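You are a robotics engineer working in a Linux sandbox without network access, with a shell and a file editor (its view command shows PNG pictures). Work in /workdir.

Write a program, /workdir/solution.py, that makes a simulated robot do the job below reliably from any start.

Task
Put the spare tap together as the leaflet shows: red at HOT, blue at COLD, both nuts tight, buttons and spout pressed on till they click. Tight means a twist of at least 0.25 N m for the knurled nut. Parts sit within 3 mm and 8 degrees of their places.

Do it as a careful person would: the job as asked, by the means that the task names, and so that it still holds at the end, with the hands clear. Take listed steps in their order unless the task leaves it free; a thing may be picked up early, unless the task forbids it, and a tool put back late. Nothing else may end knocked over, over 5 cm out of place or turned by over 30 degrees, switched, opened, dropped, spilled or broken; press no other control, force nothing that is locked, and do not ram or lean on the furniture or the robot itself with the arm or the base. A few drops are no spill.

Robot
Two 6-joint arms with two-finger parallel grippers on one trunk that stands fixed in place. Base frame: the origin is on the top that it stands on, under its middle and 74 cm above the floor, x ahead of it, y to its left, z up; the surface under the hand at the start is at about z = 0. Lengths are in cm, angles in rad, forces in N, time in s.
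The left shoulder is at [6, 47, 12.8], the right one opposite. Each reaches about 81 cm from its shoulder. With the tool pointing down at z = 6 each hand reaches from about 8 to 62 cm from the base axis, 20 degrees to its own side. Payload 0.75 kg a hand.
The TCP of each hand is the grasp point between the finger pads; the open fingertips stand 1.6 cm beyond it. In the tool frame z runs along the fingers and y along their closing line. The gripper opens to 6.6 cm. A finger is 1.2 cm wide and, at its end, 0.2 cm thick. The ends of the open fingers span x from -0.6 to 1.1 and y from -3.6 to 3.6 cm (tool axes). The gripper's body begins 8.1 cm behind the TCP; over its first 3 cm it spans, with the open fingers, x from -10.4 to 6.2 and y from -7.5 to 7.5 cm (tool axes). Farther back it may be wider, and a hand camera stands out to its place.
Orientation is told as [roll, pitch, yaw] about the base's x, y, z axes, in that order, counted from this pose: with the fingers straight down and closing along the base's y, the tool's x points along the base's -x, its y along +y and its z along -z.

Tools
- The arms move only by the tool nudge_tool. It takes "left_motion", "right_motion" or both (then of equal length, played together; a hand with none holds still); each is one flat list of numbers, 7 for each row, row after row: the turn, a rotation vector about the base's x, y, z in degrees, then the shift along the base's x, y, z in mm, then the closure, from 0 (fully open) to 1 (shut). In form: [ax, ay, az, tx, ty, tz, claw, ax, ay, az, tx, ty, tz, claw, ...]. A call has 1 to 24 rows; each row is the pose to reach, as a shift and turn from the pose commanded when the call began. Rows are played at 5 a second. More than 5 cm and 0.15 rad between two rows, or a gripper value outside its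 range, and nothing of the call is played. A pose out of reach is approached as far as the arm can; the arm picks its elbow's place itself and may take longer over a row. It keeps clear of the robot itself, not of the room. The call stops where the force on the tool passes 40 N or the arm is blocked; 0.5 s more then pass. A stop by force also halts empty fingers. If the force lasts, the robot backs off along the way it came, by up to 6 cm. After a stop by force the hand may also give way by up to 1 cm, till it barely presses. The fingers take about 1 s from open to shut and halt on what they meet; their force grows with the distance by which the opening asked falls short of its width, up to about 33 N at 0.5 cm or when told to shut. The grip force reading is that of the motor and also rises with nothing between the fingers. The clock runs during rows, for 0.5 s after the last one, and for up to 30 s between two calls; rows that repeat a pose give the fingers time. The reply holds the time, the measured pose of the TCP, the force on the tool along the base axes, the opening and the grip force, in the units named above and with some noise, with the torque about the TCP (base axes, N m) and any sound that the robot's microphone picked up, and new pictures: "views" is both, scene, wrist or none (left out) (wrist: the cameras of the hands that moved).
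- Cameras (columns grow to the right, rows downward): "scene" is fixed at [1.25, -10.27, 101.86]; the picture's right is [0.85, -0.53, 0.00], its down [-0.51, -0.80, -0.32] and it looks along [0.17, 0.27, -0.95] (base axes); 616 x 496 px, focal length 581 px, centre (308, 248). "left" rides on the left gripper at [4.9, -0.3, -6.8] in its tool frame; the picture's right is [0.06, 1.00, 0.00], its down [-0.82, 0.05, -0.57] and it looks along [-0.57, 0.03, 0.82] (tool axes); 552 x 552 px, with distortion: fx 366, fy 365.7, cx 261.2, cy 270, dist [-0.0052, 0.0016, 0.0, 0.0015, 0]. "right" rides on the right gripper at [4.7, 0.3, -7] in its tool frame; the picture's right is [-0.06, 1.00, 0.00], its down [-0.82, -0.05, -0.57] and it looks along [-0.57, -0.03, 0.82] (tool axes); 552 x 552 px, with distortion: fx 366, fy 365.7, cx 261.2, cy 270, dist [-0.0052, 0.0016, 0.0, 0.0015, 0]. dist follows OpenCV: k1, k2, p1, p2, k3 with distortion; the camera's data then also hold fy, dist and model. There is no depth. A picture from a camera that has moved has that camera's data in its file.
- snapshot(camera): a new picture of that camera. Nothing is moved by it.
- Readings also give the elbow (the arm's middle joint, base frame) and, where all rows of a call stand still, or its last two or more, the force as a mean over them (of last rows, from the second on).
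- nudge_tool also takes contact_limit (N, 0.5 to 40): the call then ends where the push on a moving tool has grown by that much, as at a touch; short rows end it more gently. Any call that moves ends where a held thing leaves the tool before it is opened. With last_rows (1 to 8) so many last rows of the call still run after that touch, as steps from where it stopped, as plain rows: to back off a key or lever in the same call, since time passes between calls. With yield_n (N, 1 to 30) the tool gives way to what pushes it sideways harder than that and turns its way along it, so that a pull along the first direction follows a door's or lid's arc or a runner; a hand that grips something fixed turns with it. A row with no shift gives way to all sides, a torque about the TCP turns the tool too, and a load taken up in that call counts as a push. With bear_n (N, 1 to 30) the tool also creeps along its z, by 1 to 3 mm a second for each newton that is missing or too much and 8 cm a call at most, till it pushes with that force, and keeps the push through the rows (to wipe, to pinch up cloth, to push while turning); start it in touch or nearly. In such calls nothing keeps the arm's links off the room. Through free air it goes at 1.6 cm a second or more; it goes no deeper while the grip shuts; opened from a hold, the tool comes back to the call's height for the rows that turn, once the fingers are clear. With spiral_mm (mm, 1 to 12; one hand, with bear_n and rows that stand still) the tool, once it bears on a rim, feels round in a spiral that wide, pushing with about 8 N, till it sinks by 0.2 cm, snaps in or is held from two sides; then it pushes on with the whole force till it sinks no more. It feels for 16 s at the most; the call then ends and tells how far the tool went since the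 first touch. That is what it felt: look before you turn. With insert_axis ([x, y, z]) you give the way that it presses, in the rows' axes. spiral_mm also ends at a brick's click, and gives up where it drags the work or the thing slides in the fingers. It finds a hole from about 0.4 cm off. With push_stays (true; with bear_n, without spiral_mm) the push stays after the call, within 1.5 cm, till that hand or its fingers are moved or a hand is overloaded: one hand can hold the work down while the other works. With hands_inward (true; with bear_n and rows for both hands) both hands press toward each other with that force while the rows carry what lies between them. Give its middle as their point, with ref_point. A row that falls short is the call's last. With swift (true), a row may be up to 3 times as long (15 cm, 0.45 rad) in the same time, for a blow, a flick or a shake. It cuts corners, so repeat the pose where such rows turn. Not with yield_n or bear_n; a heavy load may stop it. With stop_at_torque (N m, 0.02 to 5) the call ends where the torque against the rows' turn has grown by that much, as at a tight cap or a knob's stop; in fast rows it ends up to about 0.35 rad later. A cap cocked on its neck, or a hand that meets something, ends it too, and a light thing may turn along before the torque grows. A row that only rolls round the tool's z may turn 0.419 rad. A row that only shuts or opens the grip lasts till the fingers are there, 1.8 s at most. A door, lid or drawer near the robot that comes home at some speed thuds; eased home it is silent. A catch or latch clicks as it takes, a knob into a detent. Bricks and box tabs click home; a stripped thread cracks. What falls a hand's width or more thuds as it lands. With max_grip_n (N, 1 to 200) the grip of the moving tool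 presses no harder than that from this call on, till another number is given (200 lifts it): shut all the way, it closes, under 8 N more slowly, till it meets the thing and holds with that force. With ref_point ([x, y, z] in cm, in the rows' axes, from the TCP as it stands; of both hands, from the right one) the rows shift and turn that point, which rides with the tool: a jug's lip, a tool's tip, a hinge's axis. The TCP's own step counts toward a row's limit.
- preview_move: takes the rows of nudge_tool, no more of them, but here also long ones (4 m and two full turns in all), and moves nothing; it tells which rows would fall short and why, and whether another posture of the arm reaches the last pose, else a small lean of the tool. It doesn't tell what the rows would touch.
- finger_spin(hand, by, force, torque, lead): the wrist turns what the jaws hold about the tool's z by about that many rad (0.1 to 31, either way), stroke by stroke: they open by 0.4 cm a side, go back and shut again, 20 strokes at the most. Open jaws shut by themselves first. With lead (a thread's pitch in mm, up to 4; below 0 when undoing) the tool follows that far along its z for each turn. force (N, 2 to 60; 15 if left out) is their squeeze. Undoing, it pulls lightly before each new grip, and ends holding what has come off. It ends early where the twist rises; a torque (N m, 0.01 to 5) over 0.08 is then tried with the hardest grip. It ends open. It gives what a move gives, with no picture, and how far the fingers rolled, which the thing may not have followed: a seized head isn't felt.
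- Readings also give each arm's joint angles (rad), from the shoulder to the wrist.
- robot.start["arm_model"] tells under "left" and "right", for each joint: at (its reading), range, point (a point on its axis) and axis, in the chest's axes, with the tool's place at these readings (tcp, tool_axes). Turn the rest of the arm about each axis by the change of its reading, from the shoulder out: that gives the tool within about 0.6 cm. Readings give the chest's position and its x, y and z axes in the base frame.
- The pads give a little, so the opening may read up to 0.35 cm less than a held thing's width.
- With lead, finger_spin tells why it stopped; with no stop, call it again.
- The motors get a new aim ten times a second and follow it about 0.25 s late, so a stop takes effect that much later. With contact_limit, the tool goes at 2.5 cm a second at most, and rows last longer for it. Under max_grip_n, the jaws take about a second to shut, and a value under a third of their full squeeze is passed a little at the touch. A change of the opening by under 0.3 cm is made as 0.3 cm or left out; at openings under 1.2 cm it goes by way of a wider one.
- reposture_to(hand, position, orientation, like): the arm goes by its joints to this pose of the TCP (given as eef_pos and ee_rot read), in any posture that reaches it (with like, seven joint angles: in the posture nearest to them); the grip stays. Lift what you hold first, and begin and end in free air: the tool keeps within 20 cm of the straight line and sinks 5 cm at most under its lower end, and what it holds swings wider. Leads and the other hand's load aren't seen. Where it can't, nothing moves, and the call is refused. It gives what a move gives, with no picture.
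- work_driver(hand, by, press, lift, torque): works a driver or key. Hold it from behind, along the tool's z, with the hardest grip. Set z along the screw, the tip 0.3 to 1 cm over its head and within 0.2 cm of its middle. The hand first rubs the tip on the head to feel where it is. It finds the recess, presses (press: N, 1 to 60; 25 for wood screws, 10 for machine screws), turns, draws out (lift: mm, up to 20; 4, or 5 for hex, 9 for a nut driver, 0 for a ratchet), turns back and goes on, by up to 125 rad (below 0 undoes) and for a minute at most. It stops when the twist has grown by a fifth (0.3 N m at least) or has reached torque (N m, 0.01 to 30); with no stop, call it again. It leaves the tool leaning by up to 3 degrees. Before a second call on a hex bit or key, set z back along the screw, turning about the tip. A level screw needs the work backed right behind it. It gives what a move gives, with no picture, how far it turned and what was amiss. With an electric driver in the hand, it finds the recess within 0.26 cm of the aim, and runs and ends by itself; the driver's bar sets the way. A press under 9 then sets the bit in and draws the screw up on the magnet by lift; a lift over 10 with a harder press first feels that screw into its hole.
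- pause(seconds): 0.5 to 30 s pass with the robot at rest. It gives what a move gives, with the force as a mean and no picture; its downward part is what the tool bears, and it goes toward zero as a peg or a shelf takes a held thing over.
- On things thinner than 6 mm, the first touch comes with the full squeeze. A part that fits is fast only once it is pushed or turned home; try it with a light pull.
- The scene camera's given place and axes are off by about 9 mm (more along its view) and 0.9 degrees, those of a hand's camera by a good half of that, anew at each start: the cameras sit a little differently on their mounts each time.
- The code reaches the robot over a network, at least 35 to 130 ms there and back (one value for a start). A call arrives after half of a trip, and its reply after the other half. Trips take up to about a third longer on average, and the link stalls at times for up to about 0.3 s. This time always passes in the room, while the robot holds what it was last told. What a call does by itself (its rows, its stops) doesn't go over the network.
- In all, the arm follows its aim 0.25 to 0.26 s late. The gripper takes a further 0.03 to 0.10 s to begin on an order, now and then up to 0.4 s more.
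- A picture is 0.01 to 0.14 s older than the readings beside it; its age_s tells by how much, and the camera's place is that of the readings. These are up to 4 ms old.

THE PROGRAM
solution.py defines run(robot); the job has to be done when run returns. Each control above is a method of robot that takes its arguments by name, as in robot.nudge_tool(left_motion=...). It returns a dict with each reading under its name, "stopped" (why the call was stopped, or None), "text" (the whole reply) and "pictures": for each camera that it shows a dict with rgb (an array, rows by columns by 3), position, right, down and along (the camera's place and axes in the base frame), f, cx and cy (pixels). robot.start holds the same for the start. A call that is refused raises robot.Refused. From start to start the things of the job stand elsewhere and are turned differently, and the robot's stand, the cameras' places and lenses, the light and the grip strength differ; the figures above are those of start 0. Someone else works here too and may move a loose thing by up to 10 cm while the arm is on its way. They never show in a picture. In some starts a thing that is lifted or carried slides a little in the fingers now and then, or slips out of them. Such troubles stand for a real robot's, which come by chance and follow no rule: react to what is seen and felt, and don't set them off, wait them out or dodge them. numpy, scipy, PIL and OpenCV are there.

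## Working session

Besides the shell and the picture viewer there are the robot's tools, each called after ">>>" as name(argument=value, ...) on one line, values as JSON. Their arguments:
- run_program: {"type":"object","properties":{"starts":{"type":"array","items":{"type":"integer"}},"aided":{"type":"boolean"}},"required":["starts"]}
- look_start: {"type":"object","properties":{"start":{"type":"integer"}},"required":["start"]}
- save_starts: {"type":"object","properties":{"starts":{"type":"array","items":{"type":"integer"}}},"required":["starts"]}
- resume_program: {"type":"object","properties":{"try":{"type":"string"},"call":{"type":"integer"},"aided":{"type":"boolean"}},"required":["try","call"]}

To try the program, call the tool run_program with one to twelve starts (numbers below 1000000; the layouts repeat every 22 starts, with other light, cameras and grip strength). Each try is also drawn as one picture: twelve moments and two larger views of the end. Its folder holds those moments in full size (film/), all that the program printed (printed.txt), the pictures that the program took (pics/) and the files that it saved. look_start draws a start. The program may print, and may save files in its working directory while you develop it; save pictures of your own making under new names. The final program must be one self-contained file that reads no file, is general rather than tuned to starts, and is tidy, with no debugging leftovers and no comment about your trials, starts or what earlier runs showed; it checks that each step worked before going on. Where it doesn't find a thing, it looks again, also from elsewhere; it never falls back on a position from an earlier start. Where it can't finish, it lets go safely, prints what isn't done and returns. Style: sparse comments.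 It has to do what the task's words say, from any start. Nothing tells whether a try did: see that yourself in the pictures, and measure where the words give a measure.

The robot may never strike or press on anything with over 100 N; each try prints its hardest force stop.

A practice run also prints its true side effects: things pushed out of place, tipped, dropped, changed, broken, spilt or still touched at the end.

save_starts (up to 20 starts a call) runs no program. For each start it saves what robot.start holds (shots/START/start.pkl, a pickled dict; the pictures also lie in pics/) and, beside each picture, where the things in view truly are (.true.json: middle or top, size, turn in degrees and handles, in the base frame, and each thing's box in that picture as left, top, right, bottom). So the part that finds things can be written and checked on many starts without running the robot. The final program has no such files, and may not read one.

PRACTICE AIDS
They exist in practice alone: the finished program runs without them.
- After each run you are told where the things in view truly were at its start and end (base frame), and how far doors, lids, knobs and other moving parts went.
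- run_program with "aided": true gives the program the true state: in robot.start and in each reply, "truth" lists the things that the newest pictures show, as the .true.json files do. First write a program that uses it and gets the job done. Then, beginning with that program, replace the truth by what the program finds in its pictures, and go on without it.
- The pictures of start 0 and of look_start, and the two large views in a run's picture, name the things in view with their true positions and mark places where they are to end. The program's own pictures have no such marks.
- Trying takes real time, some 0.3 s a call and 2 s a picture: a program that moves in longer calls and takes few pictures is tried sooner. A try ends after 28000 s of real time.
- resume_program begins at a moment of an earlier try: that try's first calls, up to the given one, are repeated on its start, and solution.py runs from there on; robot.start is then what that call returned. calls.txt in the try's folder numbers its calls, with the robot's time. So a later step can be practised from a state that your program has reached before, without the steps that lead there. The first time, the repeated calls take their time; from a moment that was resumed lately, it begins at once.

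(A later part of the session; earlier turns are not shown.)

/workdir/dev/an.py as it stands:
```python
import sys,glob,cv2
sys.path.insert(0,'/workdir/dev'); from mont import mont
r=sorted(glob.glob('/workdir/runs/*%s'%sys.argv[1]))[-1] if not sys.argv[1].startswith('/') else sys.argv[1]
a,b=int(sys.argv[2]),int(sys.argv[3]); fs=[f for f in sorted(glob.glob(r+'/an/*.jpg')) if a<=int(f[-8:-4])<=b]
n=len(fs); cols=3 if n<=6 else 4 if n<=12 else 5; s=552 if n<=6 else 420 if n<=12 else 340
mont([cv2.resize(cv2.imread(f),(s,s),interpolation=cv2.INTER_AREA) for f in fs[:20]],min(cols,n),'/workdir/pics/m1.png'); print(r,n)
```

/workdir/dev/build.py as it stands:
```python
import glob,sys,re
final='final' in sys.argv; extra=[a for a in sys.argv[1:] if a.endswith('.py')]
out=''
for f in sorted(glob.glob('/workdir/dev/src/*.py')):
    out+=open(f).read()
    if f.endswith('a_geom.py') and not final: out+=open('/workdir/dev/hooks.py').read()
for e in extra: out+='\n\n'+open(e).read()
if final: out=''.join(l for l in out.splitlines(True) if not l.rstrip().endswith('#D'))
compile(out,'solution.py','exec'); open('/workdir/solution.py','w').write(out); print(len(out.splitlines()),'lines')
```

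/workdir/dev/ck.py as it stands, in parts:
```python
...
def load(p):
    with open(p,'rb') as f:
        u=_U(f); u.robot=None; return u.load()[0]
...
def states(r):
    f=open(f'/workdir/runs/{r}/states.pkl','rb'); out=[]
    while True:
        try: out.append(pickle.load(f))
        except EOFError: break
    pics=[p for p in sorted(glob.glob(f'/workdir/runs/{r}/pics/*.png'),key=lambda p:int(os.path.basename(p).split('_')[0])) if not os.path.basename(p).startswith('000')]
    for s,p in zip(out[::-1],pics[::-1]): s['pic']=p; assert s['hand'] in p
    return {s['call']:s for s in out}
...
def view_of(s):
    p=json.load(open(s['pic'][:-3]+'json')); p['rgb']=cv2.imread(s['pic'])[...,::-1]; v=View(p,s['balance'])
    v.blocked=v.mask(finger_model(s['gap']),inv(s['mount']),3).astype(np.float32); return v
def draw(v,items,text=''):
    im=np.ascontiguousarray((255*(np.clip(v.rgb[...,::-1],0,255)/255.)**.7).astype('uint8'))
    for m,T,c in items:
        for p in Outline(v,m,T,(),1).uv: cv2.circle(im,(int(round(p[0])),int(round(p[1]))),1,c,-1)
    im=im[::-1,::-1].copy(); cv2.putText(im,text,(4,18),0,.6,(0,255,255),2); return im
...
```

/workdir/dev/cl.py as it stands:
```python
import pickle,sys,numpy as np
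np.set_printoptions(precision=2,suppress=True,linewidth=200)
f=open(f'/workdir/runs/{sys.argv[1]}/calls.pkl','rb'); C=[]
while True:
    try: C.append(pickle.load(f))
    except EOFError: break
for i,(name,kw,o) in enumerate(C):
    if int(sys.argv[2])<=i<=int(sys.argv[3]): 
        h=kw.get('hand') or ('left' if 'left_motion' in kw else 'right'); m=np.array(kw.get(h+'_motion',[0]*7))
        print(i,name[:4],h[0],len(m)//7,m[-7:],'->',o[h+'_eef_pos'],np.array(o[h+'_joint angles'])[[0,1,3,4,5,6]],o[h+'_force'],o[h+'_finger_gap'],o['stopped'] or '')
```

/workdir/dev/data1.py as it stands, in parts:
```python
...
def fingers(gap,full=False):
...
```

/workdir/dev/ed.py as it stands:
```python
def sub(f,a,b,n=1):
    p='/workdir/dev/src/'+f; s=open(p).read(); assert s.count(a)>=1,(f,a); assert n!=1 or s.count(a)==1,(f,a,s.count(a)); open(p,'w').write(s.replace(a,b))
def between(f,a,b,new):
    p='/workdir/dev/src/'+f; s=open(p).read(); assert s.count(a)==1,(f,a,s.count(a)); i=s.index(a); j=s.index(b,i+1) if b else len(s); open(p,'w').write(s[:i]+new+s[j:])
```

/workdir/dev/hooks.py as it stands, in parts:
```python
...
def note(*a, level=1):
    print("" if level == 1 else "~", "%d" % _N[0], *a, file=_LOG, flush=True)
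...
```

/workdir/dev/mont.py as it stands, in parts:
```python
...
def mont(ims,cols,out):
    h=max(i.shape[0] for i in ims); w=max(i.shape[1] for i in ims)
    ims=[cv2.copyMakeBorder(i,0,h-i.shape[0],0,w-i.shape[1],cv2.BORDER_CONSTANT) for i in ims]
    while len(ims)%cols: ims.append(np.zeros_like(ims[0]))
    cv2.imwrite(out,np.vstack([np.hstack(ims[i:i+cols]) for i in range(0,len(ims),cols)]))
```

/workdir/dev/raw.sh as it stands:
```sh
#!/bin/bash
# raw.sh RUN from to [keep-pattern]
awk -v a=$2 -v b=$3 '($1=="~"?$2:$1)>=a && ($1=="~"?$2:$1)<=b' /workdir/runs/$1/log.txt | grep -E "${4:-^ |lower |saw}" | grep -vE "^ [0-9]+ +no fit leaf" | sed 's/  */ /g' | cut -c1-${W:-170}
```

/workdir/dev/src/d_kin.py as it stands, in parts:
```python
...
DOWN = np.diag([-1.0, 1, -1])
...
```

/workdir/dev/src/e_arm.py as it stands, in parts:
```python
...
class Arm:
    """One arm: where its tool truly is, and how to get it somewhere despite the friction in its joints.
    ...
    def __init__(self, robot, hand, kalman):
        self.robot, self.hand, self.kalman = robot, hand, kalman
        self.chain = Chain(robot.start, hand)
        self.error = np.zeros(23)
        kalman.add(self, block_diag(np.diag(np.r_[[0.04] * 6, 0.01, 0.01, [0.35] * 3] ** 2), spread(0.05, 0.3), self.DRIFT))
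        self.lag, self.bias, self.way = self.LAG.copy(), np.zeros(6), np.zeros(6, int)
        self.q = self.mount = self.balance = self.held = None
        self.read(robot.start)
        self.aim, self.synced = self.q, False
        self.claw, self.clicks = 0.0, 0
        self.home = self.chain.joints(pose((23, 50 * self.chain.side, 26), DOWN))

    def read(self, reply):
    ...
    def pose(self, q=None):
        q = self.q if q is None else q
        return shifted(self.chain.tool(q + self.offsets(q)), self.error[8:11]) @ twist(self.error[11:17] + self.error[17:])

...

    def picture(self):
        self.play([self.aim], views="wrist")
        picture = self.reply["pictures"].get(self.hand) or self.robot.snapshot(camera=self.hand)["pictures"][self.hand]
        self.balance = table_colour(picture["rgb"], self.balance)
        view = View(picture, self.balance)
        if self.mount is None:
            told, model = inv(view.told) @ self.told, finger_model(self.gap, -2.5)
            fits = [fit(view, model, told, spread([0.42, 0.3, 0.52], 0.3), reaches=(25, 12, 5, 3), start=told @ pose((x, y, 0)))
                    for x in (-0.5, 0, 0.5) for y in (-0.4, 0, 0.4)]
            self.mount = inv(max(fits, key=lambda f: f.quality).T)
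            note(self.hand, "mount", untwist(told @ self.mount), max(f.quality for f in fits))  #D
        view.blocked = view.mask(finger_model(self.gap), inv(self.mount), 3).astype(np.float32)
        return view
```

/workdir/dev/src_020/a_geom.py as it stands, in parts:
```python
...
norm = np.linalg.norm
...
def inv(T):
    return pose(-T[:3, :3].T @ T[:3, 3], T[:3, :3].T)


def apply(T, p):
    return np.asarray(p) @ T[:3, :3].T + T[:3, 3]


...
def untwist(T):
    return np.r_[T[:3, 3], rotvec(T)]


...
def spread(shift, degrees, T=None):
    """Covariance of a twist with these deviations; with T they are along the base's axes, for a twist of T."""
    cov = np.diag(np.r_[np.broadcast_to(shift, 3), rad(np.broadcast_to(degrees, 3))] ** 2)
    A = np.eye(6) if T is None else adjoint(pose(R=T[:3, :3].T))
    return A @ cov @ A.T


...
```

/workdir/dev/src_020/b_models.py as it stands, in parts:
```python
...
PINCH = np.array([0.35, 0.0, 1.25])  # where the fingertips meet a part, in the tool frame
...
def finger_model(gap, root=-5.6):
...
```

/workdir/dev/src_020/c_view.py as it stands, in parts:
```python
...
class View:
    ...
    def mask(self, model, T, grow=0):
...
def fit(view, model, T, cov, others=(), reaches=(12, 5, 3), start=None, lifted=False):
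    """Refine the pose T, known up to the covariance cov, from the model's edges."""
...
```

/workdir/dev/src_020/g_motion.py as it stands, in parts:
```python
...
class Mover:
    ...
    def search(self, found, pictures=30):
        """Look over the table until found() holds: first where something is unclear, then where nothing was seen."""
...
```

View /workdir/pics/m1.png

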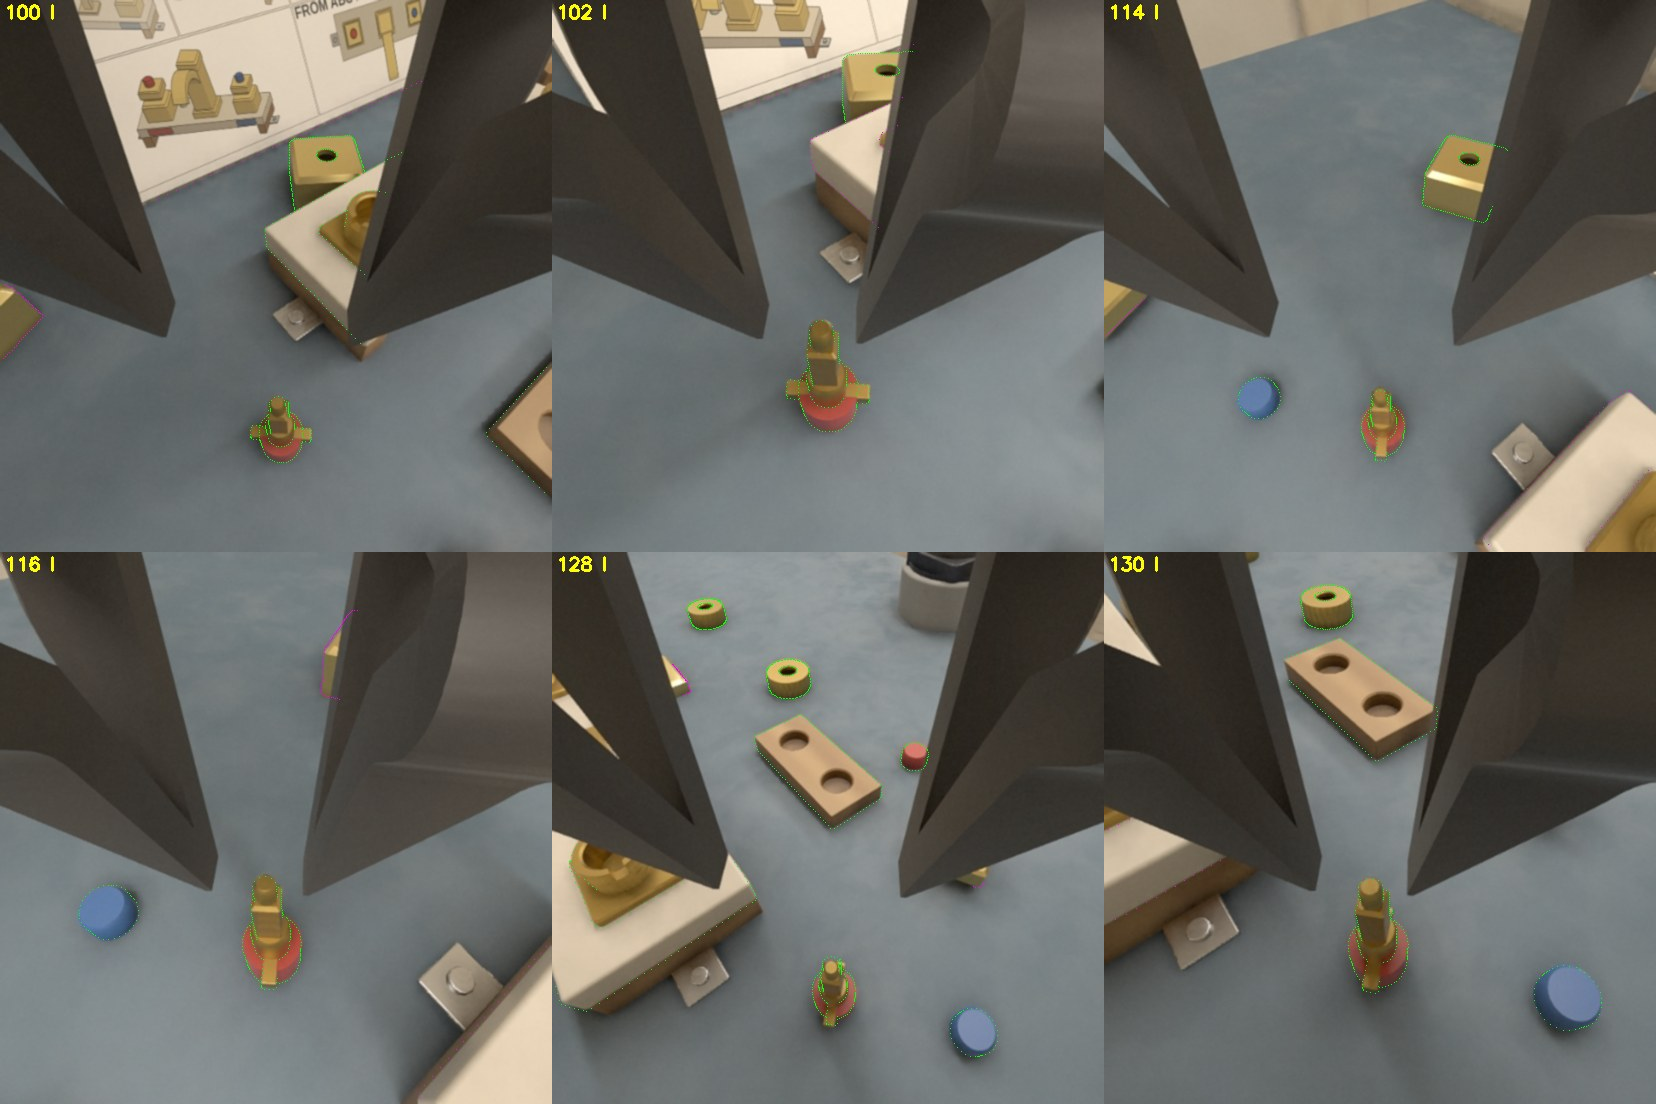

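```bash
cd /workdir && grep -H " mount " runs/019*/log.txt runs/02*/log.txt | sed 's/.log.txt//;s/runs.//' | cut -c1-110 | awk '{print}' | sort -k4,4 -k12 | head -80 > /tmp/m.txt; grep -E "start81" /tmp/m.txt; python - <<'EOF'
import re,numpy as np,glob
rows=[]
for f in sorted(glob.glob('/workdir/runs/0[12][0179]*/log.txt')):
    if f.split('/')[3][:3] not in ('017','019','020','021'): continue
    for l in open(f):
        m=re.search(r'(left|right) mount \[([^\]]*)\] ([\d.]+)',l)
        if m: rows.append((f.split('/')[3],m[1],np.array(m[2].split(),float),float(m[3])))
rows.sort(key=lambda r:r[3])
for r in rows[:8]: print(r)
V=np.array([r[2] for r in rows]); print(V.mean(0),V.std(0),np.percentile([r[3] for r in rows],[5,25,50,75]))
EOF
cat dev/src/c_view.py
```

```text
021_start81: 5 left mount [-0.58 -0.33  0.96  0.    0.    0.01] 0.6586555159880801
021_start81: 18 right mount [-0.79  0.24 -0.72  0.   -0.01 -0.  ] 0.9852657836186783
('021_start81', 'left', array([-0.58, -0.33,  0.96,  0.  ,  0.  ,  0.01]), 0.6586555159880801)
('017_start50', 'right', array([ 0.43, -0.4 , -0.08, -0.  ,  0.  ,  0.  ]), 0.7066438571910992)
('017_start56', 'right', array([ 0.05, -0.76, -0.19, -0.  , -0.01, -0.  ]), 0.7368081767178759)
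('019_start61', 'left', array([-0.31,  0.05,  0.06,  0.  , -0.  ,  0.01]), 0.7967548504429772)
('019_start64', 'left', array([-0.01,  0.42, -0.46, -0.  , -0.  ,  0.  ]), 0.9323336804457301)
('019_start58', 'right', array([-0.33,  0.11,  0.11,  0.01, -0.  , -0.  ]), 0.9543920875334144)
('020_start76', 'left', array([-0.03,  0.34, -0.81, -0.  ,  0.  ,  0.01]), 0.9563054945256879)
('020_start71', 'right', array([-0.06,  0.26,  0.3 , -0.  ,  0.  , -0.  ]), 0.9577499839866742)
[-0.00541667  0.0828125  -0.0571875   0.00010417 -0.00052083  0.000625  ] [0.2675464  0.28796232 0.5165303  0.00467591 0.00527766 0.00591828] [0.94887749 0.96977239 0.9798485  0.98626616]


# ------------------------------------------------------------------ vision

def ramp(x, lo, hi):
    return np.clip((x - lo) / (hi - lo), 0, 1)


def table_colour(rgb, known=None):
    """The table's tint in this picture. It is the bluest of the large surfaces."""
    r, g, b = np.log(cv2.blur(rgb.astype(np.float32), (5, 5))[::4, ::4].reshape(-1, 3) + 6).T
    tint = np.c_[(r + g) / 2 - b, r - g]
    if known is None:
        return np.median(tint[tint[:, 0] < np.percentile(tint[:, 0], 3) + 0.1], 0)
    plain = norm(tint - known, axis=1) < 0.1
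    return (known + np.median(tint[plain], 0)) / 2 if plain.mean() > 0.12 else known


class View:
    """A picture with its lens, and maps of how much each pixel looks like each material."""

    def __init__(self, picture, balance):
        self.f, self.fy = picture["f"], picture.get("fy", picture["f"])
        self.cx, self.cy = picture["cx"], picture["cy"]
        self.dist = np.array(picture.get("dist", np.zeros(5)), float)
        u, _, vt = np.linalg.svd(np.array([picture["right"], picture["down"], picture["along"]], float).T)
        self.told = pose(picture["position"], u @ vt)
        self.rgb = cv2.GaussianBlur(picture["rgb"].astype(np.float32), (0, 0), 0.7)
        self.height, self.width = self.rgb.shape[:2]
        r, g, b = np.moveaxis(np.log(self.rgb + 6), 2, 0)
        self.yellow = (r + g) / 2 - b - balance[0]
        self.red = r - g - balance[1]
        self.light = (r + g + b) / 3
        self.maps = np.dstack([self.yellow, self.red, self.light]).astype(np.float32)
        self.blocked = np.zeros(self.rgb.shape[:2], np.float32)
        warm = self.red - 0.3 * self.yellow
        self.looks = {
            TABLE: ramp(np.abs(self.yellow), 0.14, 0.08) * ramp(np.abs(self.red), 0.12, 0.07),
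            BRASS: ramp(self.yellow, 0.36, 0.54) * ramp(warm, 0.17, 0.12),
            WOOD: ramp(self.yellow, 0.42, 0.52) * ramp(warm, 0.13, 0.18) * ramp(warm, 0.42, 0.3),
            RED: ramp(warm, 0.3, 0.5),
            BLUE: ramp(-self.yellow, 0.1, 0.25),
        }
        plain = self.light[self.looks[TABLE] > 0.5]
        level = np.median(plain) if len(plain) > 2000 else np.median(self.light) - 0.3
        self.looks[WHITE] = (ramp(self.yellow, 0.14, 0.22) * ramp(self.yellow, 0.55, 0.45) * ramp(warm, 0.25, 0.2)
                             * ramp(self.light - level, -0.1, 0.15))

    def _distortion(self, x, y):
        k1, k2, p1, p2, k3 = self.dist
        r2 = np.minimum(x * x + y * y, 3)
        k = r2 * (k1 + r2 * (k2 + r2 * k3))
        return x * k + 2 * p1 * x * y + p2 * (r2 + 2 * x * x), y * k + p1 * (r2 + 2 * y * y) + 2 * p2 * x * y

    def project(self, P):
        z = np.maximum(P[..., 2], 0.5)
        x, y = P[..., 0] / z, P[..., 1] / z
        dx, dy = self._distortion(np.clip(x, -2, 2), np.clip(y, -2, 2))
        return np.stack([(x + dx) * self.f + self.cx, (y + dy) * self.fy + self.cy], -1)

    def rays(self, uv):
        x, y = (uv[..., 0] - self.cx) / self.f, (uv[..., 1] - self.cy) / self.fy
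        dx, dy = self._distortion(x, y)
        return unit(np.stack([x - dx, y - dy, np.ones_like(x)], -1))

    def inside(self, uv, margin=3):
        return (uv > margin).all(-1) & (uv[..., 0] < self.width - 1 - margin) & (uv[..., 1] < self.height - 1 - margin)

    def sample(self, image, uv):
        flat = uv.reshape(len(uv), -1, 2).astype(np.float32)
        out = cv2.remap(image, flat[..., 0], flat[..., 1], cv2.INTER_LINEAR, borderMode=cv2.BORDER_REPLICATE)
        return out.reshape(uv.shape[:-1] + image.shape[2:])

    def outlines(self, model, T):
        """Picture polygons of a model's pieces, the farthest first, then of its holes."""
        shapes = []
        for piece in sorted(model.pieces, key=lambda p: -norm(apply(T, p[3]))):
            P = apply(T, piece[5])
            if P[:, 2].min() < 1 < P[:, 2].max():
                a, b = P[P[:, 2] >= 1][:, None], P[P[:, 2] < 1][None]
                P = np.vstack([a[:, 0], (a + (b - a) * (a[..., 2:] - 1) / (a[..., 2:] - b[..., 2:])).reshape(-1, 3)])
            if P[:, 2].min() > 0.9:
                shapes.append((cv2.convexHull(self.project(P).astype(np.float32))[:, 0], piece[2]))
        eye = inv(T)[:3, 3]
        return shapes + [(self.project(apply(T, ring)), HOLE) for ring, n in model.holes if (eye - ring[0]) @ n > 0]

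    def mask(self, model, T, grow=0):
        out = np.zeros((self.height, self.width), np.uint8)
        for polygon, _ in self.outlines(model, T):
            corners = np.round(polygon * 8).astype(np.int32)
            cv2.fillConvexPoly(out, corners, 1, shift=3)
            if grow:
                cv2.polylines(out, [corners], True, 1, 2 * grow, shift=3)
        return out

    def agreement(self, model, T, others):
        """The share of a model that is in plain sight, and the share of that where the table shows instead."""
        P = apply(T, model.probes)
        uv = self.project(P)
        clear = self.inside(uv) & (P[:, 2] > 1.5) & (self.sample(self.blocked, uv) < 0.01)
        if clear.any():
            clear &= cast(others, unit(P))[0] > model.cast(inv(T)[:3, 3], unit(P) @ T[:3, :3])[0] - 0.1
        return clear.mean(), self.sample(self.looks[TABLE], uv)[clear].sum() / max(clear.sum(), 1)


class Evidence:
    """Coarse maps of what speaks for or against each material, where the picture is not yet accounted for."""

    def __init__(self, view, unexplained, step):
        self.view, self.step, self.pad = view, step, 40

        def coarse(image):
            small = cv2.resize(image.astype(np.float32), None, fx=1 / step, fy=1 / step, interpolation=cv2.INTER_AREA)
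            return cv2.copyMakeBorder(small, *[self.pad] * 4, cv2.BORDER_CONSTANT)

        self.of = {m: coarse(view.looks[m] * unexplained) for m in (BRASS, WHITE, RED, BLUE, WOOD)}
        table, total = coarse(view.looks[TABLE] * (view.blocked < 0.01)), sum(self.of.values())
        self.inner = {m: 1.4 * e - 0.4 * total - 2 * table for m, e in self.of.items()}
        self.inner[HOLE] = 0.3 * table - 0.5 * self.of[BRASS]

    def match(self, model, T, colour, slide):
        """Best gain of a model's silhouette within so many pixels of its place, and its offset there."""
        shapes = [((p + 0.5) / self.step - 0.5 + self.pad, m) for p, m in self.view.outlines(model, T)]
        if not shapes:
            return -np.inf, np.zeros(2)
        r = min(int(slide / self.step) + 1, self.pad - 1)
        points, size = np.vstack([p for p, _ in shapes]), np.array(self.inner[HOLE].shape[::-1])
        lo = np.clip(np.floor(points.min(0)) - 3, r, size - r - 1).astype(int)
        hi = np.clip(np.ceil(points.max(0)) + 3, lo + 1, size - r).astype(int)
        label = np.zeros((hi - lo)[::-1], np.uint8)
        for polygon, material in shapes:
            inset = polygon - 0.35 * unit(polygon - polygon.mean(0))
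            cv2.fillConvexPoly(label, np.round((inset - lo) * 8).astype(np.int32), material, shift=3)
        window = np.s_[lo[1] - r:hi[1] + r, lo[0] - r:hi[0] + r]
        ring = (cv2.dilate(label, np.ones((5, 5))) > 0) & (label == 0)
        layers = [(self.inner[m], label == m) for m in {m for _, m in shapes} if m in self.inner]
        gain = sum(cv2.matchTemplate(e[window], t.astype(np.float32), cv2.TM_CCORR)
                   for e, t in layers + [(-0.6 * self.of[colour], ring)])
        _, best, _, at = cv2.minMaxLoc(gain)
        return best * self.step ** 2, (np.array(at) - r) * self.step


def cast(bodies, rays):
    """First hit of camera rays among (model, pose in the camera) pairs."""
    depth, material = np.full(len(rays), np.inf), np.zeros(len(rays), int)
    for model, T in bodies:
        c = apply(T, model.centre)
        if len(rays) and c @ c - max((rays @ c).max(), 0) ** 2 < model.radius ** 2:
            d, m = model.cast(inv(T)[:3, 3], rays @ T[:3, :3])
            material = np.where(d < depth, m, material)
            depth = np.minimum(d, depth)
    return depth, material


def contrast(maps, inner, outer):
    """A value that falls from 1 to 0 where the inner material gives way to the outer one."""
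    yellow, red, light = np.moveaxis(maps, -1, 0)
    if inner == outer or inner == HOLE:
        return light * (-2.0 if inner == HOLE else 2.0)
    if RED in (inner, outer):
        value, first = ramp(red - 0.3 * np.maximum(yellow - 0.4, 0), *((0.15, 0.8) if BRASS not in (inner, outer) else (0.4, 0.9))), RED
    elif DARK in (inner, outer):
        value, first = -1.2 * light, DARK
    elif BLUE in (inner, outer):
        value, first = ramp(-yellow, *((0.08, 0.45) if TABLE in (inner, outer) else (-0.6, 0.4))), BLUE
    elif TABLE in (inner, outer):
        value, first = -ramp(yellow, 0.08, 0.6 if WHITE not in (inner, outer) else 0.4), TABLE
    elif WHITE in (inner, outer):
        value, first = -ramp(yellow, 0.5, 1.0), WHITE
    else:
        value, first = ramp(red - 0.35 * yellow, 0.0, 0.25), WOOD
    return value if inner == first else -value


def fall(value):
    return 0.5 * (value[:, :-4] + value[:, 1:-3] - value[:, 3:-1] - value[:, 4:])


class Outline:
    """The visible edge points of a posed model, and what the picture shows across them."""

    def __init__(self, view, model, T, others=(), reach=8, inner_edges=True, lifted=False):
        P = apply(T, model.points)
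        eye = inv(T)[:3, 3] - model.points
        f1, f2 = (model.n1 * eye).sum(1), (model.n2 * eye).sum(1)
        hole = model.material == HOLE
        close = lifted and reach < 20 and norm(apply(T, model.centre)) < 16
        rim = (f1 > 0.25 * norm(eye, axis=1)) & ((f2 > 0) | close | (not lifted))
        crease = close & model.sharp & (np.minimum(f1, f2) > 0.15 * norm(eye, axis=1))
        i = np.flatnonzero(np.where(hole, rim, (f1 * f2 < 0) | crease) & (P[:, 2] > 1.5))
        uv = view.project(P[i])
        along = view.project(P[i] + 0.01 * model.tangent[i] @ T[:3, :3].T) - uv
        normal = unit(along[:, ::-1] * [1, -1])
        outward = np.where(hole[i, None], -model.n2[i], model.n1[i] / np.abs(f1[i, None]) + model.n2[i] / np.abs(f2[i, None]))
        normal *= np.sign(((view.project(P[i] + 0.01 * unit(outward) @ T[:3, :3].T) - uv) * normal).sum(1))[:, None]
        weight = np.minimum(norm(along, axis=1) * 100 * model.length[i] / 6, 1)
        keep = view.inside(uv)
        i, uv, normal, weight = i[keep], uv[keep], normal[keep], weight[keep]
        own = norm(P[i], axis=1)
        bodies = [(model, T), *others]
        rays = unit(P[i]) if len(i) else P[i]
        ahead = np.minimum(cast(bodies[:1], rays)[0], cast(others, rays)[0] + 0.4 * close)
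        behind, outer = cast(bodies, view.rays(uv + 2.5 * normal))
        inner = model.material[i]
        keep = (ahead > own - 0.12) & ((behind > own + 0.05) | (inner == HOLE) | ((outer != inner) & (behind > own - 0.3)))
        if lifted:  # anything may show through a hole
            inner, outer = np.where(hole[i], BRASS, inner), np.where(hole[i], BRASS, np.where(crease[i], inner, outer))
            keep |= (hole | crease)[i] & (ahead > own - 0.12)
        if not (inner_edges or close):
            keep &= inner != outer
        self.in_picture = weight[keep].sum()
        if keep.any():
            keep &= view.sample(view.blocked, uv) < 0.01
        self.index, self.uv, self.normal = i[keep], uv[keep], normal[keep]
        self.inner, self.outer = inner[keep], outer[keep]
        self.close, self.main = close, close | (self.inner != self.outer)
        self.weight = weight[keep] * np.where(self.main, 1, 0.3)
        self.view, self.points, self.reach = view, model.points[self.index], reach
        if len(self.index):
            self._scan()

    def _scan(self):
        steps = np.arange(-self.reach - 2, self.reach + 3)
        at = self.uv[:, None] + steps[:, None] * self.normal[:, None]
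        maps, rgb = self.view.sample(self.view.maps, at), self.view.sample(self.view.rgb, at)
        value = np.zeros(at.shape[:2])
        for a, b in set(zip(self.inner, self.outer)):
            k = (self.inner == a) & (self.outer == b)
            value[k] = contrast(maps[k], a, b)
        same = (self.inner == self.outer)[:, None]
        self.score = np.clip(np.where(same, np.abs(fall(value)), fall(value)), 0, 1)
        if self.close:  # brass mirrors what is around it, so any change of shade may be its edge
            shade = np.minimum(norm(fall(maps) * [1.5, 1.5, 3.0], axis=2), 0.6)
            shiny = ((self.inner == BRASS) & ~np.isin(self.outer, (RED, BLUE)))[:, None]
            self.score = np.where(same, shade, np.maximum(self.score, shade * shiny))
        self.score[self.view.sample(self.view.blocked, at[:, 2:-2]) > 0.01] = 0
        self.slope = norm(rgb[:, 2:] - rgb[:, :-2], axis=2)
        self.steps = steps[2:-2]

    def match(self, expected, sigma):
        """Offset and strength of the likeliest edge near the expected offsets."""
        rows = np.arange(len(expected))
        k = (self.score * (0.02 + np.exp(-0.5 * ((self.steps - expected[:, None]) / sigma) ** 2))).argmax(1)
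        strength = self.score[rows, k]
        near = np.clip(k[:, None] + [0, 1, 2], 1, self.slope.shape[1] - 2)
        j = near[rows, self.slope[rows[:, None], near].argmax(1)]
        a, b, c = (self.slope[rows, j + d] for d in (-1, 0, 1))
        peak = (b >= a) & (b >= c)
        fine = np.clip(0.5 * (a - c) / np.minimum(a - 2 * b + c, -1e-6), -0.5, 0.5)
        return np.where(peak, j - 1 + fine, k) - self.reach, ramp(strength, 0.06, 0.4) * np.where(peak, 1, 0.4)

    def offsets(self, T):
        """How far each point has moved along its normal at pose T, and the derivative by a twist."""
        P = apply(T, self.points)
        n = self.normal * self.view.f / P[:, 2:]
        g = np.c_[n, -(n * P[:, :2]).sum(1) / P[:, 2]] @ T[:3, :3]
        return ((self.view.project(P) - self.uv) * self.normal).sum(1), np.c_[g, np.cross(self.points, g)]


class Fit:
    """A model's pose in a picture; info is what the picture tells about a twist in the model's frame."""

    def __init__(self, T, info=None, pull=None, quality=0.0, amount=0.0, seen=0.0):
        self.T, self.quality, self.amount, self.seen = T, quality, amount, seen
        self.info = np.zeros((6, 6)) if info is None else info
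        self.pull = np.zeros(6) if pull is None else pull


def fit(view, model, T, cov, others=(), reaches=(12, 5, 3), start=None, lifted=False):
    """Refine the pose T, known up to the covariance cov, from the model's edges."""
    prior, T0, T = np.linalg.inv(cov), T, T if start is None else start
    for reach in reaches:
        line = Outline(view, model, T, others, reach, reach < 6, lifted)
        if len(line.index) < 6:
            return Fit(T0)
        for sigma in np.geomspace(max(reach * 0.7, 2), max(reach * 0.2, 1.2), 4):
            offset, J = line.offsets(T)
            found, strength = line.match(offset, sigma)
            scale = max(sigma * 0.5, 0.6)
            x, away = np.zeros(6), untwist(inv(T0) @ T)
            for _ in range(3):
                error = found - offset - J @ x
                w = line.weight * strength / (1 + (error / scale) ** 2) ** 1.5 / (1.5 * scale) ** 2
                H = J.T @ (J * w[:, None])
                x = np.linalg.solve(H + prior, J.T @ (w * (found - offset)) - prior @ away)
            T = T @ twist(x)
    error = found - line.offsets(T)[0]
    good = line.weight * strength * (np.abs(error) < 1.05 + 0.022 * view.f / apply(T, line.points)[:, 2])
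    return Fit(T, H, J.T @ (w * error), good[line.main].sum() / (line.weight[line.main].sum() + 1), good.sum(),
               line.weight.sum() / (line.in_picture + 1e-6))
```

```bash
cd /workdir && cat > dev/t23.py <<'EOF'
exec(open('/workdir/dev/ck.py').read())
def calls(r):
    f=open(f'/workdir/runs/{r}/calls.pkl','rb'); out=[]
    while True:
        try: out.append(pickle.load(f))
        except EOFError: return out
ims=[]
for r,h in (('021_start81','left'),('019_start61','left')):
    S=states(r); C=calls(r); ks=[k for k in sorted(S) if S[k]['hand']==h][:3]
    for k in ks:
        s=S[k]; v=view_of(s); v.blocked[:]=0; o=C[k][2]
        toldT=pose(o[h+'_eef_pos'],Rotation.from_euler('xyz',o[h+'_ee_rot']).as_matrix()@DOWN)
        told,model=inv(v.told)@toldT,finger_model(s['gap'],-2.5)
        fits=[fit(v,model,told,spread([0.42,0.3,0.52],0.3),reaches=(25,12,5,3),start=told@pose((x,y,z))) for x in (-.5,0,.5) for y in (-.4,0,.4) for z in (0,-.7,.7)]
        b=max(fits,key=lambda f:f.quality); b0=max(fits[::3],key=lambda f:f.quality)
        print(r,k,untwist(told@inv(b.T)),'%.2f'%b.quality,untwist(told@inv(b0.T)),'%.2f'%b0.quality)
        ims.append(draw(v,[(model,b.T,(0,255,0)),(model,inv(s['mount']),(255,0,255))],'%s %d'%(r[-2:],k)))
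mont(ims,3,'/workdir/pics/m1.png')
EOF
python dev/t23.py
```

```text
021_start81 5 [-0.58 -0.33  0.96  0.    0.    0.01] 0.66 [-0.58 -0.33  0.96  0.    0.    0.01] 0.66
021_start81 7 [-0.83 -0.23  0.27  0.    0.    0.01] 0.99 [-0.83 -0.23  0.27  0.    0.    0.01] 0.99
021_start81 9 [-0.81 -0.26  0.25  0.   -0.    0.01] 0.99 [-0.81 -0.26  0.25  0.   -0.    0.01] 0.99
019_start61 5 [-0.54 -0.11  0.59  0.    0.01 -0.  ] 0.96 [-0.31  0.05  0.06  0.   -0.    0.01] 0.80
019_start61 7 [-0.47 -0.05  0.61  0.    0.01  0.  ] 0.99 [-0.47 -0.05  0.61  0.    0.01  0.  ] 0.99
019_start61 9 [-0.49 -0.09  0.6   0.    0.01  0.  ] 0.96 [-0.49 -0.09  0.6   0.    0.01  0.  ] 0.96
```

View /workdir/pics/m1.png

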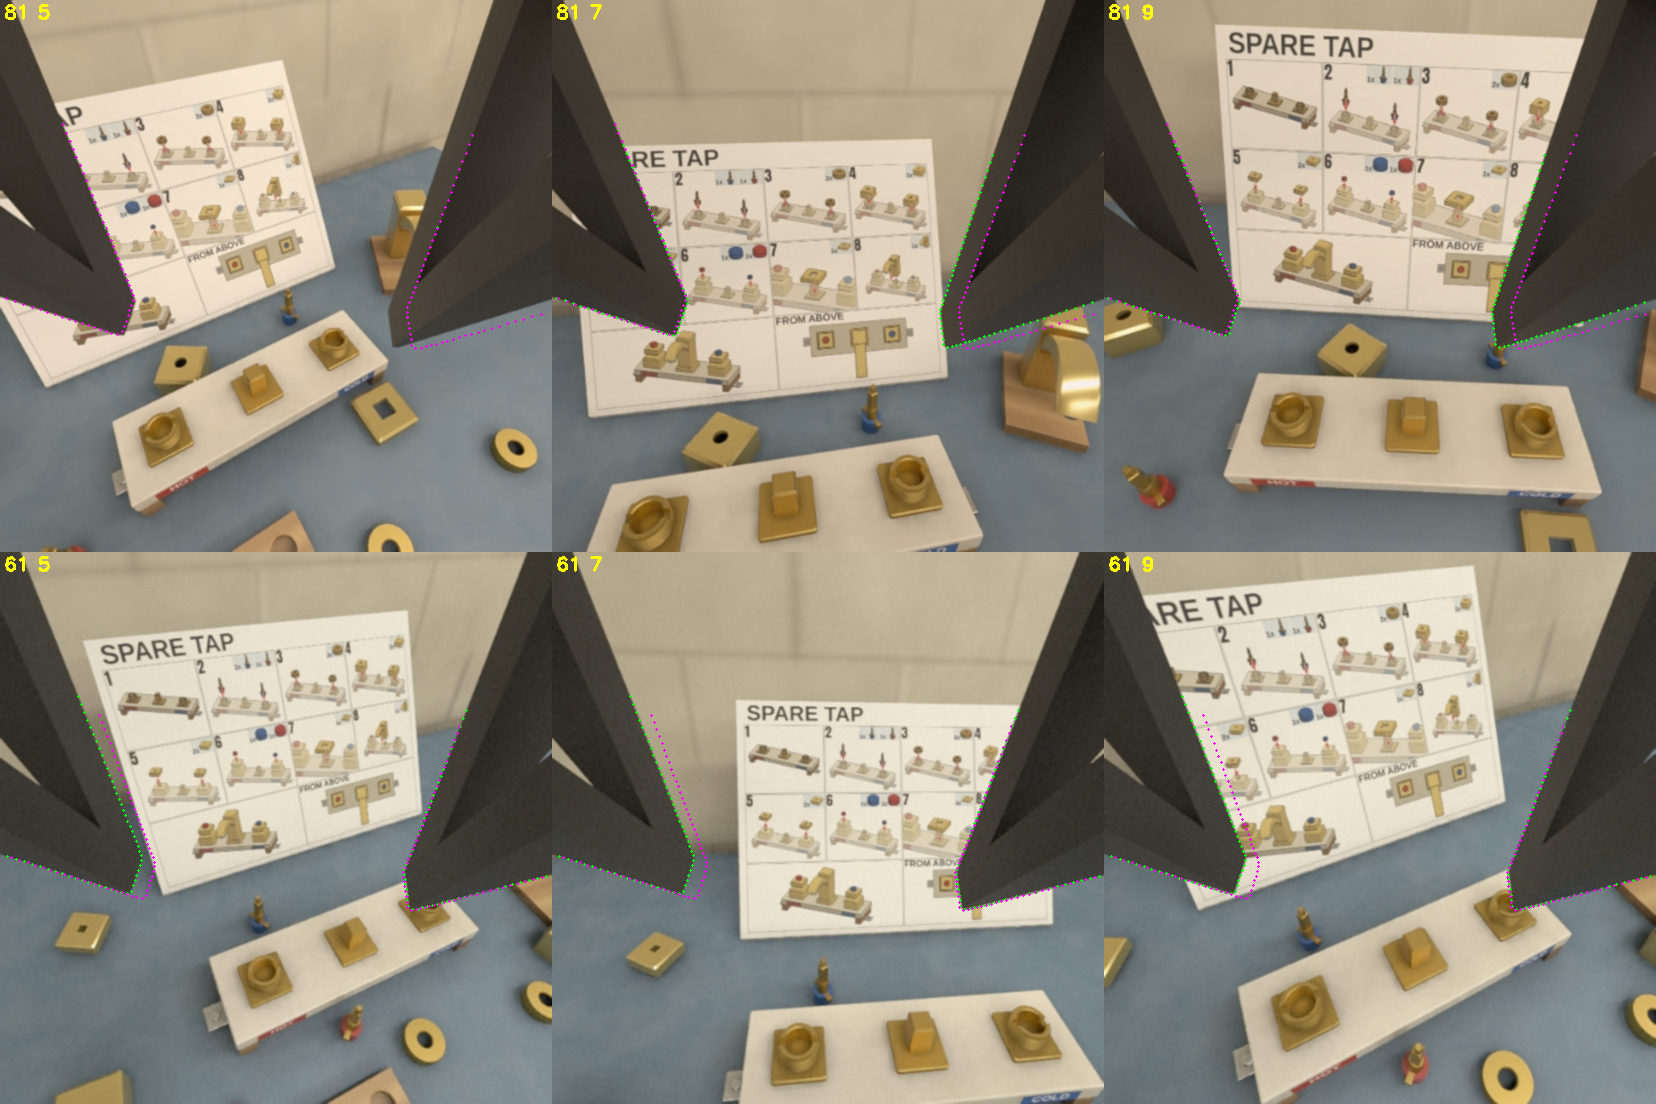

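```bash
cd /workdir && cat > dev/t24.py <<'EOF'
exec(open('/workdir/dev/t23.py').read().split("ims=[]")[0])
r,h='021_start81','left'; S=states(r); C=calls(r)
out={}
for k in (7,5):
    s=S[k]; v=view_of(s); v.blocked[:]=0; o=C[k][2]
    toldT=pose(o[h+'_eef_pos'],Rotation.from_euler('xyz',o[h+'_ee_rot']).as_matrix()@DOWN)
    told,model=inv(v.told)@toldT,finger_model(s['gap'],-2.5)
    if k==7: good=max([fit(v,model,told,spread([0.42,0.3,0.52],0.3),reaches=(25,12,5,3),start=told@pose((x,y,0))) for x in (-.5,0,.5) for y in (-.4,0,.4)],key=lambda f:f.quality).T
    for re in ((25,12,5,3),(12,5,3),(5,3)):
        f=fit(v,model,told,spread([0.42,0.3,0.52],0.3),reaches=re,start=good); print(k,re,untwist(told@inv(f.T)),f.quality,f.amount)
    print([round(fit(v,model,told,spread([0.42,0.3,0.52],0.3),reaches=(25,12,5,3),start=told@pose((x,y,0))).quality,2) for x in (-.5,0,.5) for y in (-.4,0,.4)])
EOF
python dev/t24.py; python - <<'EOF'
import pickle
s=pickle.load(open('/workdir/shots/3/start.pkl','rb')); print({k:(v['rgb'].shape) for k,v in s['pictures'].items()}, s['left_finger_gap'])
EOF
```

```text
7 (25, 12, 5, 3) [-0.83 -0.23  0.27  0.    0.    0.01] 0.9905847046695528 105.21015750469353
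7 (12, 5, 3) [-0.83 -0.23  0.27  0.    0.    0.01] 0.9905848232571852 105.2114952608994
7 (5, 3) [-0.83 -0.23  0.27  0.    0.    0.01] 0.9905843533905612 105.2061950155967
[np.float64(0.44), np.float64(0.42), np.float64(0.99), np.float64(0.19), np.float64(0.39), np.float64(0.68), np.float64(0.2), np.float64(0.42), np.float64(0.44)]
5 (25, 12, 5, 3) [-0.81 -0.23  0.25  0.    0.    0.01] 0.9849491933932583 104.56887447545239
5 (12, 5, 3) [-0.81 -0.23  0.25  0.    0.    0.01] 0.9849206812080331 104.56681162389276
5 (5, 3) [-0.81 -0.23  0.25  0.    0.    0.01] 0.9851088617951654 104.59028297072611
[np.float64(0.47), np.float64(0.47), np.float64(0.5), np.float64(0.2), np.float64(0.39), np.float64(0.66), np.float64(0.2), np.float64(0.39), np.float64(0.66)]
{'scene': (496, 616, 3), 'right': (552, 552, 3), 'left': (552, 552, 3)} 6.6
```

```bash
cd /workdir && cat > /tmp/e.py <<'EOF'
exec(open('/workdir/dev/ed.py').read())
between('e_arm.py','''        if self.mount is None:
''','''        view.blocked = view.mask(''','''        if self.mount_quality < 0.93 and self.claw == 0:
            self.find_mount(view)
''')
sub('e_arm.py','''    def picture(self):
''','''    def find_mount(self, view):
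        """Work out where the camera truly sits from the outline of the open fingers."""
        told, model = inv(view.told) @ self.told, finger_model(self.gap, -2.5)
        for offset in sorted(itertools.product(np.linspace(-1.2, 1.2, 9), np.linspace(-0.9, 0.9, 7), (-0.7, 0, 0.7)), key=norm):
            found = fit(view, model, told, spread([0.42, 0.3, 0.52], 0.3), reaches=(20, 12, 5, 3), start=told @ pose(offset))
            if found.quality > self.mount_quality + 0.01:
                self.mount, self.mount_quality = inv(found.T), found.quality
            if self.mount_quality > 0.95:
                break
        note(self.hand, "mount", untwist(told @ self.mount), self.mount_quality)  #D

    def picture(self):
''')
sub('e_arm.py','''        self.claw, self.clicks = 0.0, 0
''','''        self.claw, self.clicks, self.mount_quality = 0.0, 0, -1.0
''')
EOF
python /tmp/e.py && python dev/build.py && cat > dev/t25.py <<'EOF'
exec(open('/workdir/dev/t23.py').read().split("ims=[]")[0])
import time
M.note=lambda *a,**k:None
res=[]
for run in sorted(glob.glob('/workdir/runs/0*_start*')):
    r=os.path.basename(run)
    if r[:3] not in sys.argv[1:]: continue
    try: S=states(r); C=calls(r)
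    except Exception as e: continue
    for h in ('left','right'):
        k=[k for k in sorted(S) if S[k]['hand']==h][0]; s=S[k]; v=view_of(s); v.blocked[:]=0; o=C[k][2]
        a=Arm.__new__(Arm); a.hand=h; a.told=pose(o[h+'_eef_pos'],Rotation.from_euler('xyz',o[h+'_ee_rot']).as_matrix()@DOWN); a.gap=s['gap']; a.mount_quality=-1
        t=time.time(); a.find_mount(v); t=time.time()-t
        d=norm(apply(inv(a.mount),PINCH)-apply(inv(s['mount']),PINCH)); res.append((a.mount_quality,d,t,r,h))
res.sort()
for x in res[:6]+sorted(res,key=lambda x:-x[1])[:6]: print('%.3f moved %.2f time %.1f'%x[:3],x[3:])
print(len(res),np.mean([x[2] for x in res]))
EOF
python dev/t25.py 017 019 020 021
```

```text
2124 lines
0.932 moved 0.00 time 2.0 ('019_start64', 'left')
0.954 moved 0.00 time 0.0 ('019_start58', 'right')
0.956 moved 0.00 time 0.0 ('020_start76', 'left')
0.958 moved 0.00 time 0.0 ('020_start71', 'right')
0.959 moved 0.00 time 0.0 ('021_start84', 'left')
0.960 moved 0.00 time 0.0 ('021_start85', 'right')
0.983 moved 2.01 time 1.7 ('017_start56', 'right')
0.986 moved 1.06 time 0.5 ('017_start50', 'right')
0.985 moved 0.77 time 0.1 ('021_start81', 'left')
0.962 moved 0.58 time 0.2 ('019_start61', 'left')
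0.962 moved 0.00 time 0.0 ('020_start72', 'right')
0.984 moved 0.00 time 0.0 ('021_start84', 'right')
96 0.06921783337990443
```

```bash
cd /workdir && dev/raw.sh 021_start78 120 200 | grep -v "^~" | cut -c1-190 | head -40; python dev/cl.py 021_start78 136 143 | cut -c1-180; python dev/an.py 021_start78 125 160
```

```text
 120 held True [ 0.9 -0.12 1.07 0.31 0.25 -0.14] 0.68 q 0.93
 125 placed blue cartridge True [-0.34 0.04 0.15 0.02 -0.55 0.13]
 125 CHECKPOINT 2
 125 plan nut [19.54 15.65 0.79] 88 84 cost 0.2 ('left', 0, array([40.39, 20.3 , 5.47]), True)
 137 pick nut left [-0.96 -0.33 0.11 0.32 -0.13 -0.18] [ 1.8 -4.1 -2.5]
 138 gap 3.94 32.7
 141 TEXT nudge_tool ['stopped in row 6 (left hand): the held thing left the tool; the commanded pose is now the measured one']
 141 TROUBLE the arm was stopped
 141 remove nut [30.16 17.91 10.75]
 141 plan nut [20.84 -9.53 0.79] 133 84 cost 1.1 ('left', 0, array([40.39, 20.3 , 5.48]), True)
 155 pick nut left [ 1.3 -0.23 0.49 0.2 0.82 -0.2 ] [-1.7 6.8 -0.2]
 156 gap 3.94 33.2
 160 held True [-1.2 -0.07 -0.7 -0.09 -0.86 -0.07] 3.94 q 0.92
 163 held True [-1.01 -0.06 -0.91 -0.27 -0.52 -0.06] 3.94 q 0.85
 169 entry nut [-0.12 -0.22 54.38 0.21 -0.54 0.38]
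 186 lowered nut [ 0.8 0.62 1.03 0.13 -0.16 0.03] [ 2. -1. 7.7]
 187 held True [-0.95 -0.05 -1.01 -0.25 -0.53 -0.19] 3.94 q 0.83
 192 no fit red cartridge vis 0.70 bare 0.00 q 0.00 n 3 d 17
 192 placed nut True [-0.06 -0.18 0.07 0.07 0.01 0.02]
136 nudg l 2 [-0.81 -0.39 -0.12  1.36 -2.8   0.04  0.18] -> [19.38, 15.43, 2.09] [1.15 0.19 2.08 0.05 0.89 0.13] [2.4, -4.1, -1.0] 5.38 
137 nudg l 2 [ 0.66  0.32 -0.13 -1.13  2.33 -0.04  0.18] -> [19.35, 15.42, 2.1] [1.15 0.19 2.08 0.05 0.89 0.13] [1.8, -4.1, -2.5] 5.38 
138 nudg l 7 [0. 0. 0. 0. 0. 0. 1.] -> [19.33, 15.47, 2.12] [1.15 0.18 2.08 0.05 0.89 0.13] [1.4, -2.4, -0.2] 3.94 
139 nudg l 6 [-1.03 -0.32 -0.19  1.75 -5.04 30.11  1.  ] -> [19.3, 15.32, 4.66] [1.15 0.14 2.04 0.05 0.98 0.13] [-0.6, -0.1, -3.8] 3.94 
140 nudg l 3 [-0.05  0.08 -0.16 -0.52  0.32 20.32  1.  ] -> [19.25, 15.32, 6.75] [1.15 0.1  2.01 0.05 1.04 0.13] [-0.4, 0.7, -5.6] 3.94 
141 nudg l 10 [  1.52   0.97  28.88 175.85  71.28  81.59   1.  ] -> [29.94, 17.6, 12.05] [0.86 0.13 1.77 0.05 1.25 0.14] [-0.3, 0.3, -1.4] 0.0 stopped in row 6 (left hand): the hel
142 repo l 1 [0 0 0 0 0 0 0] -> [30.03, 17.53, 12.13] [0.86 0.13 1.77 0.04 1.25 0.14] [0.1, 0.2, -3.2] 0.0 
143 nudg l 13 [  -2.88   -5.75  -77.51  -98.71 -268.78  -20.76    0.18] -> [20.46, -9.37, 10.84] [ 1.31  0.89  0.56  0.04  1.62 -0.75] [-2.5, 11.0, -2.4] 5.44 
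/workdir/runs/021_start78 6
```

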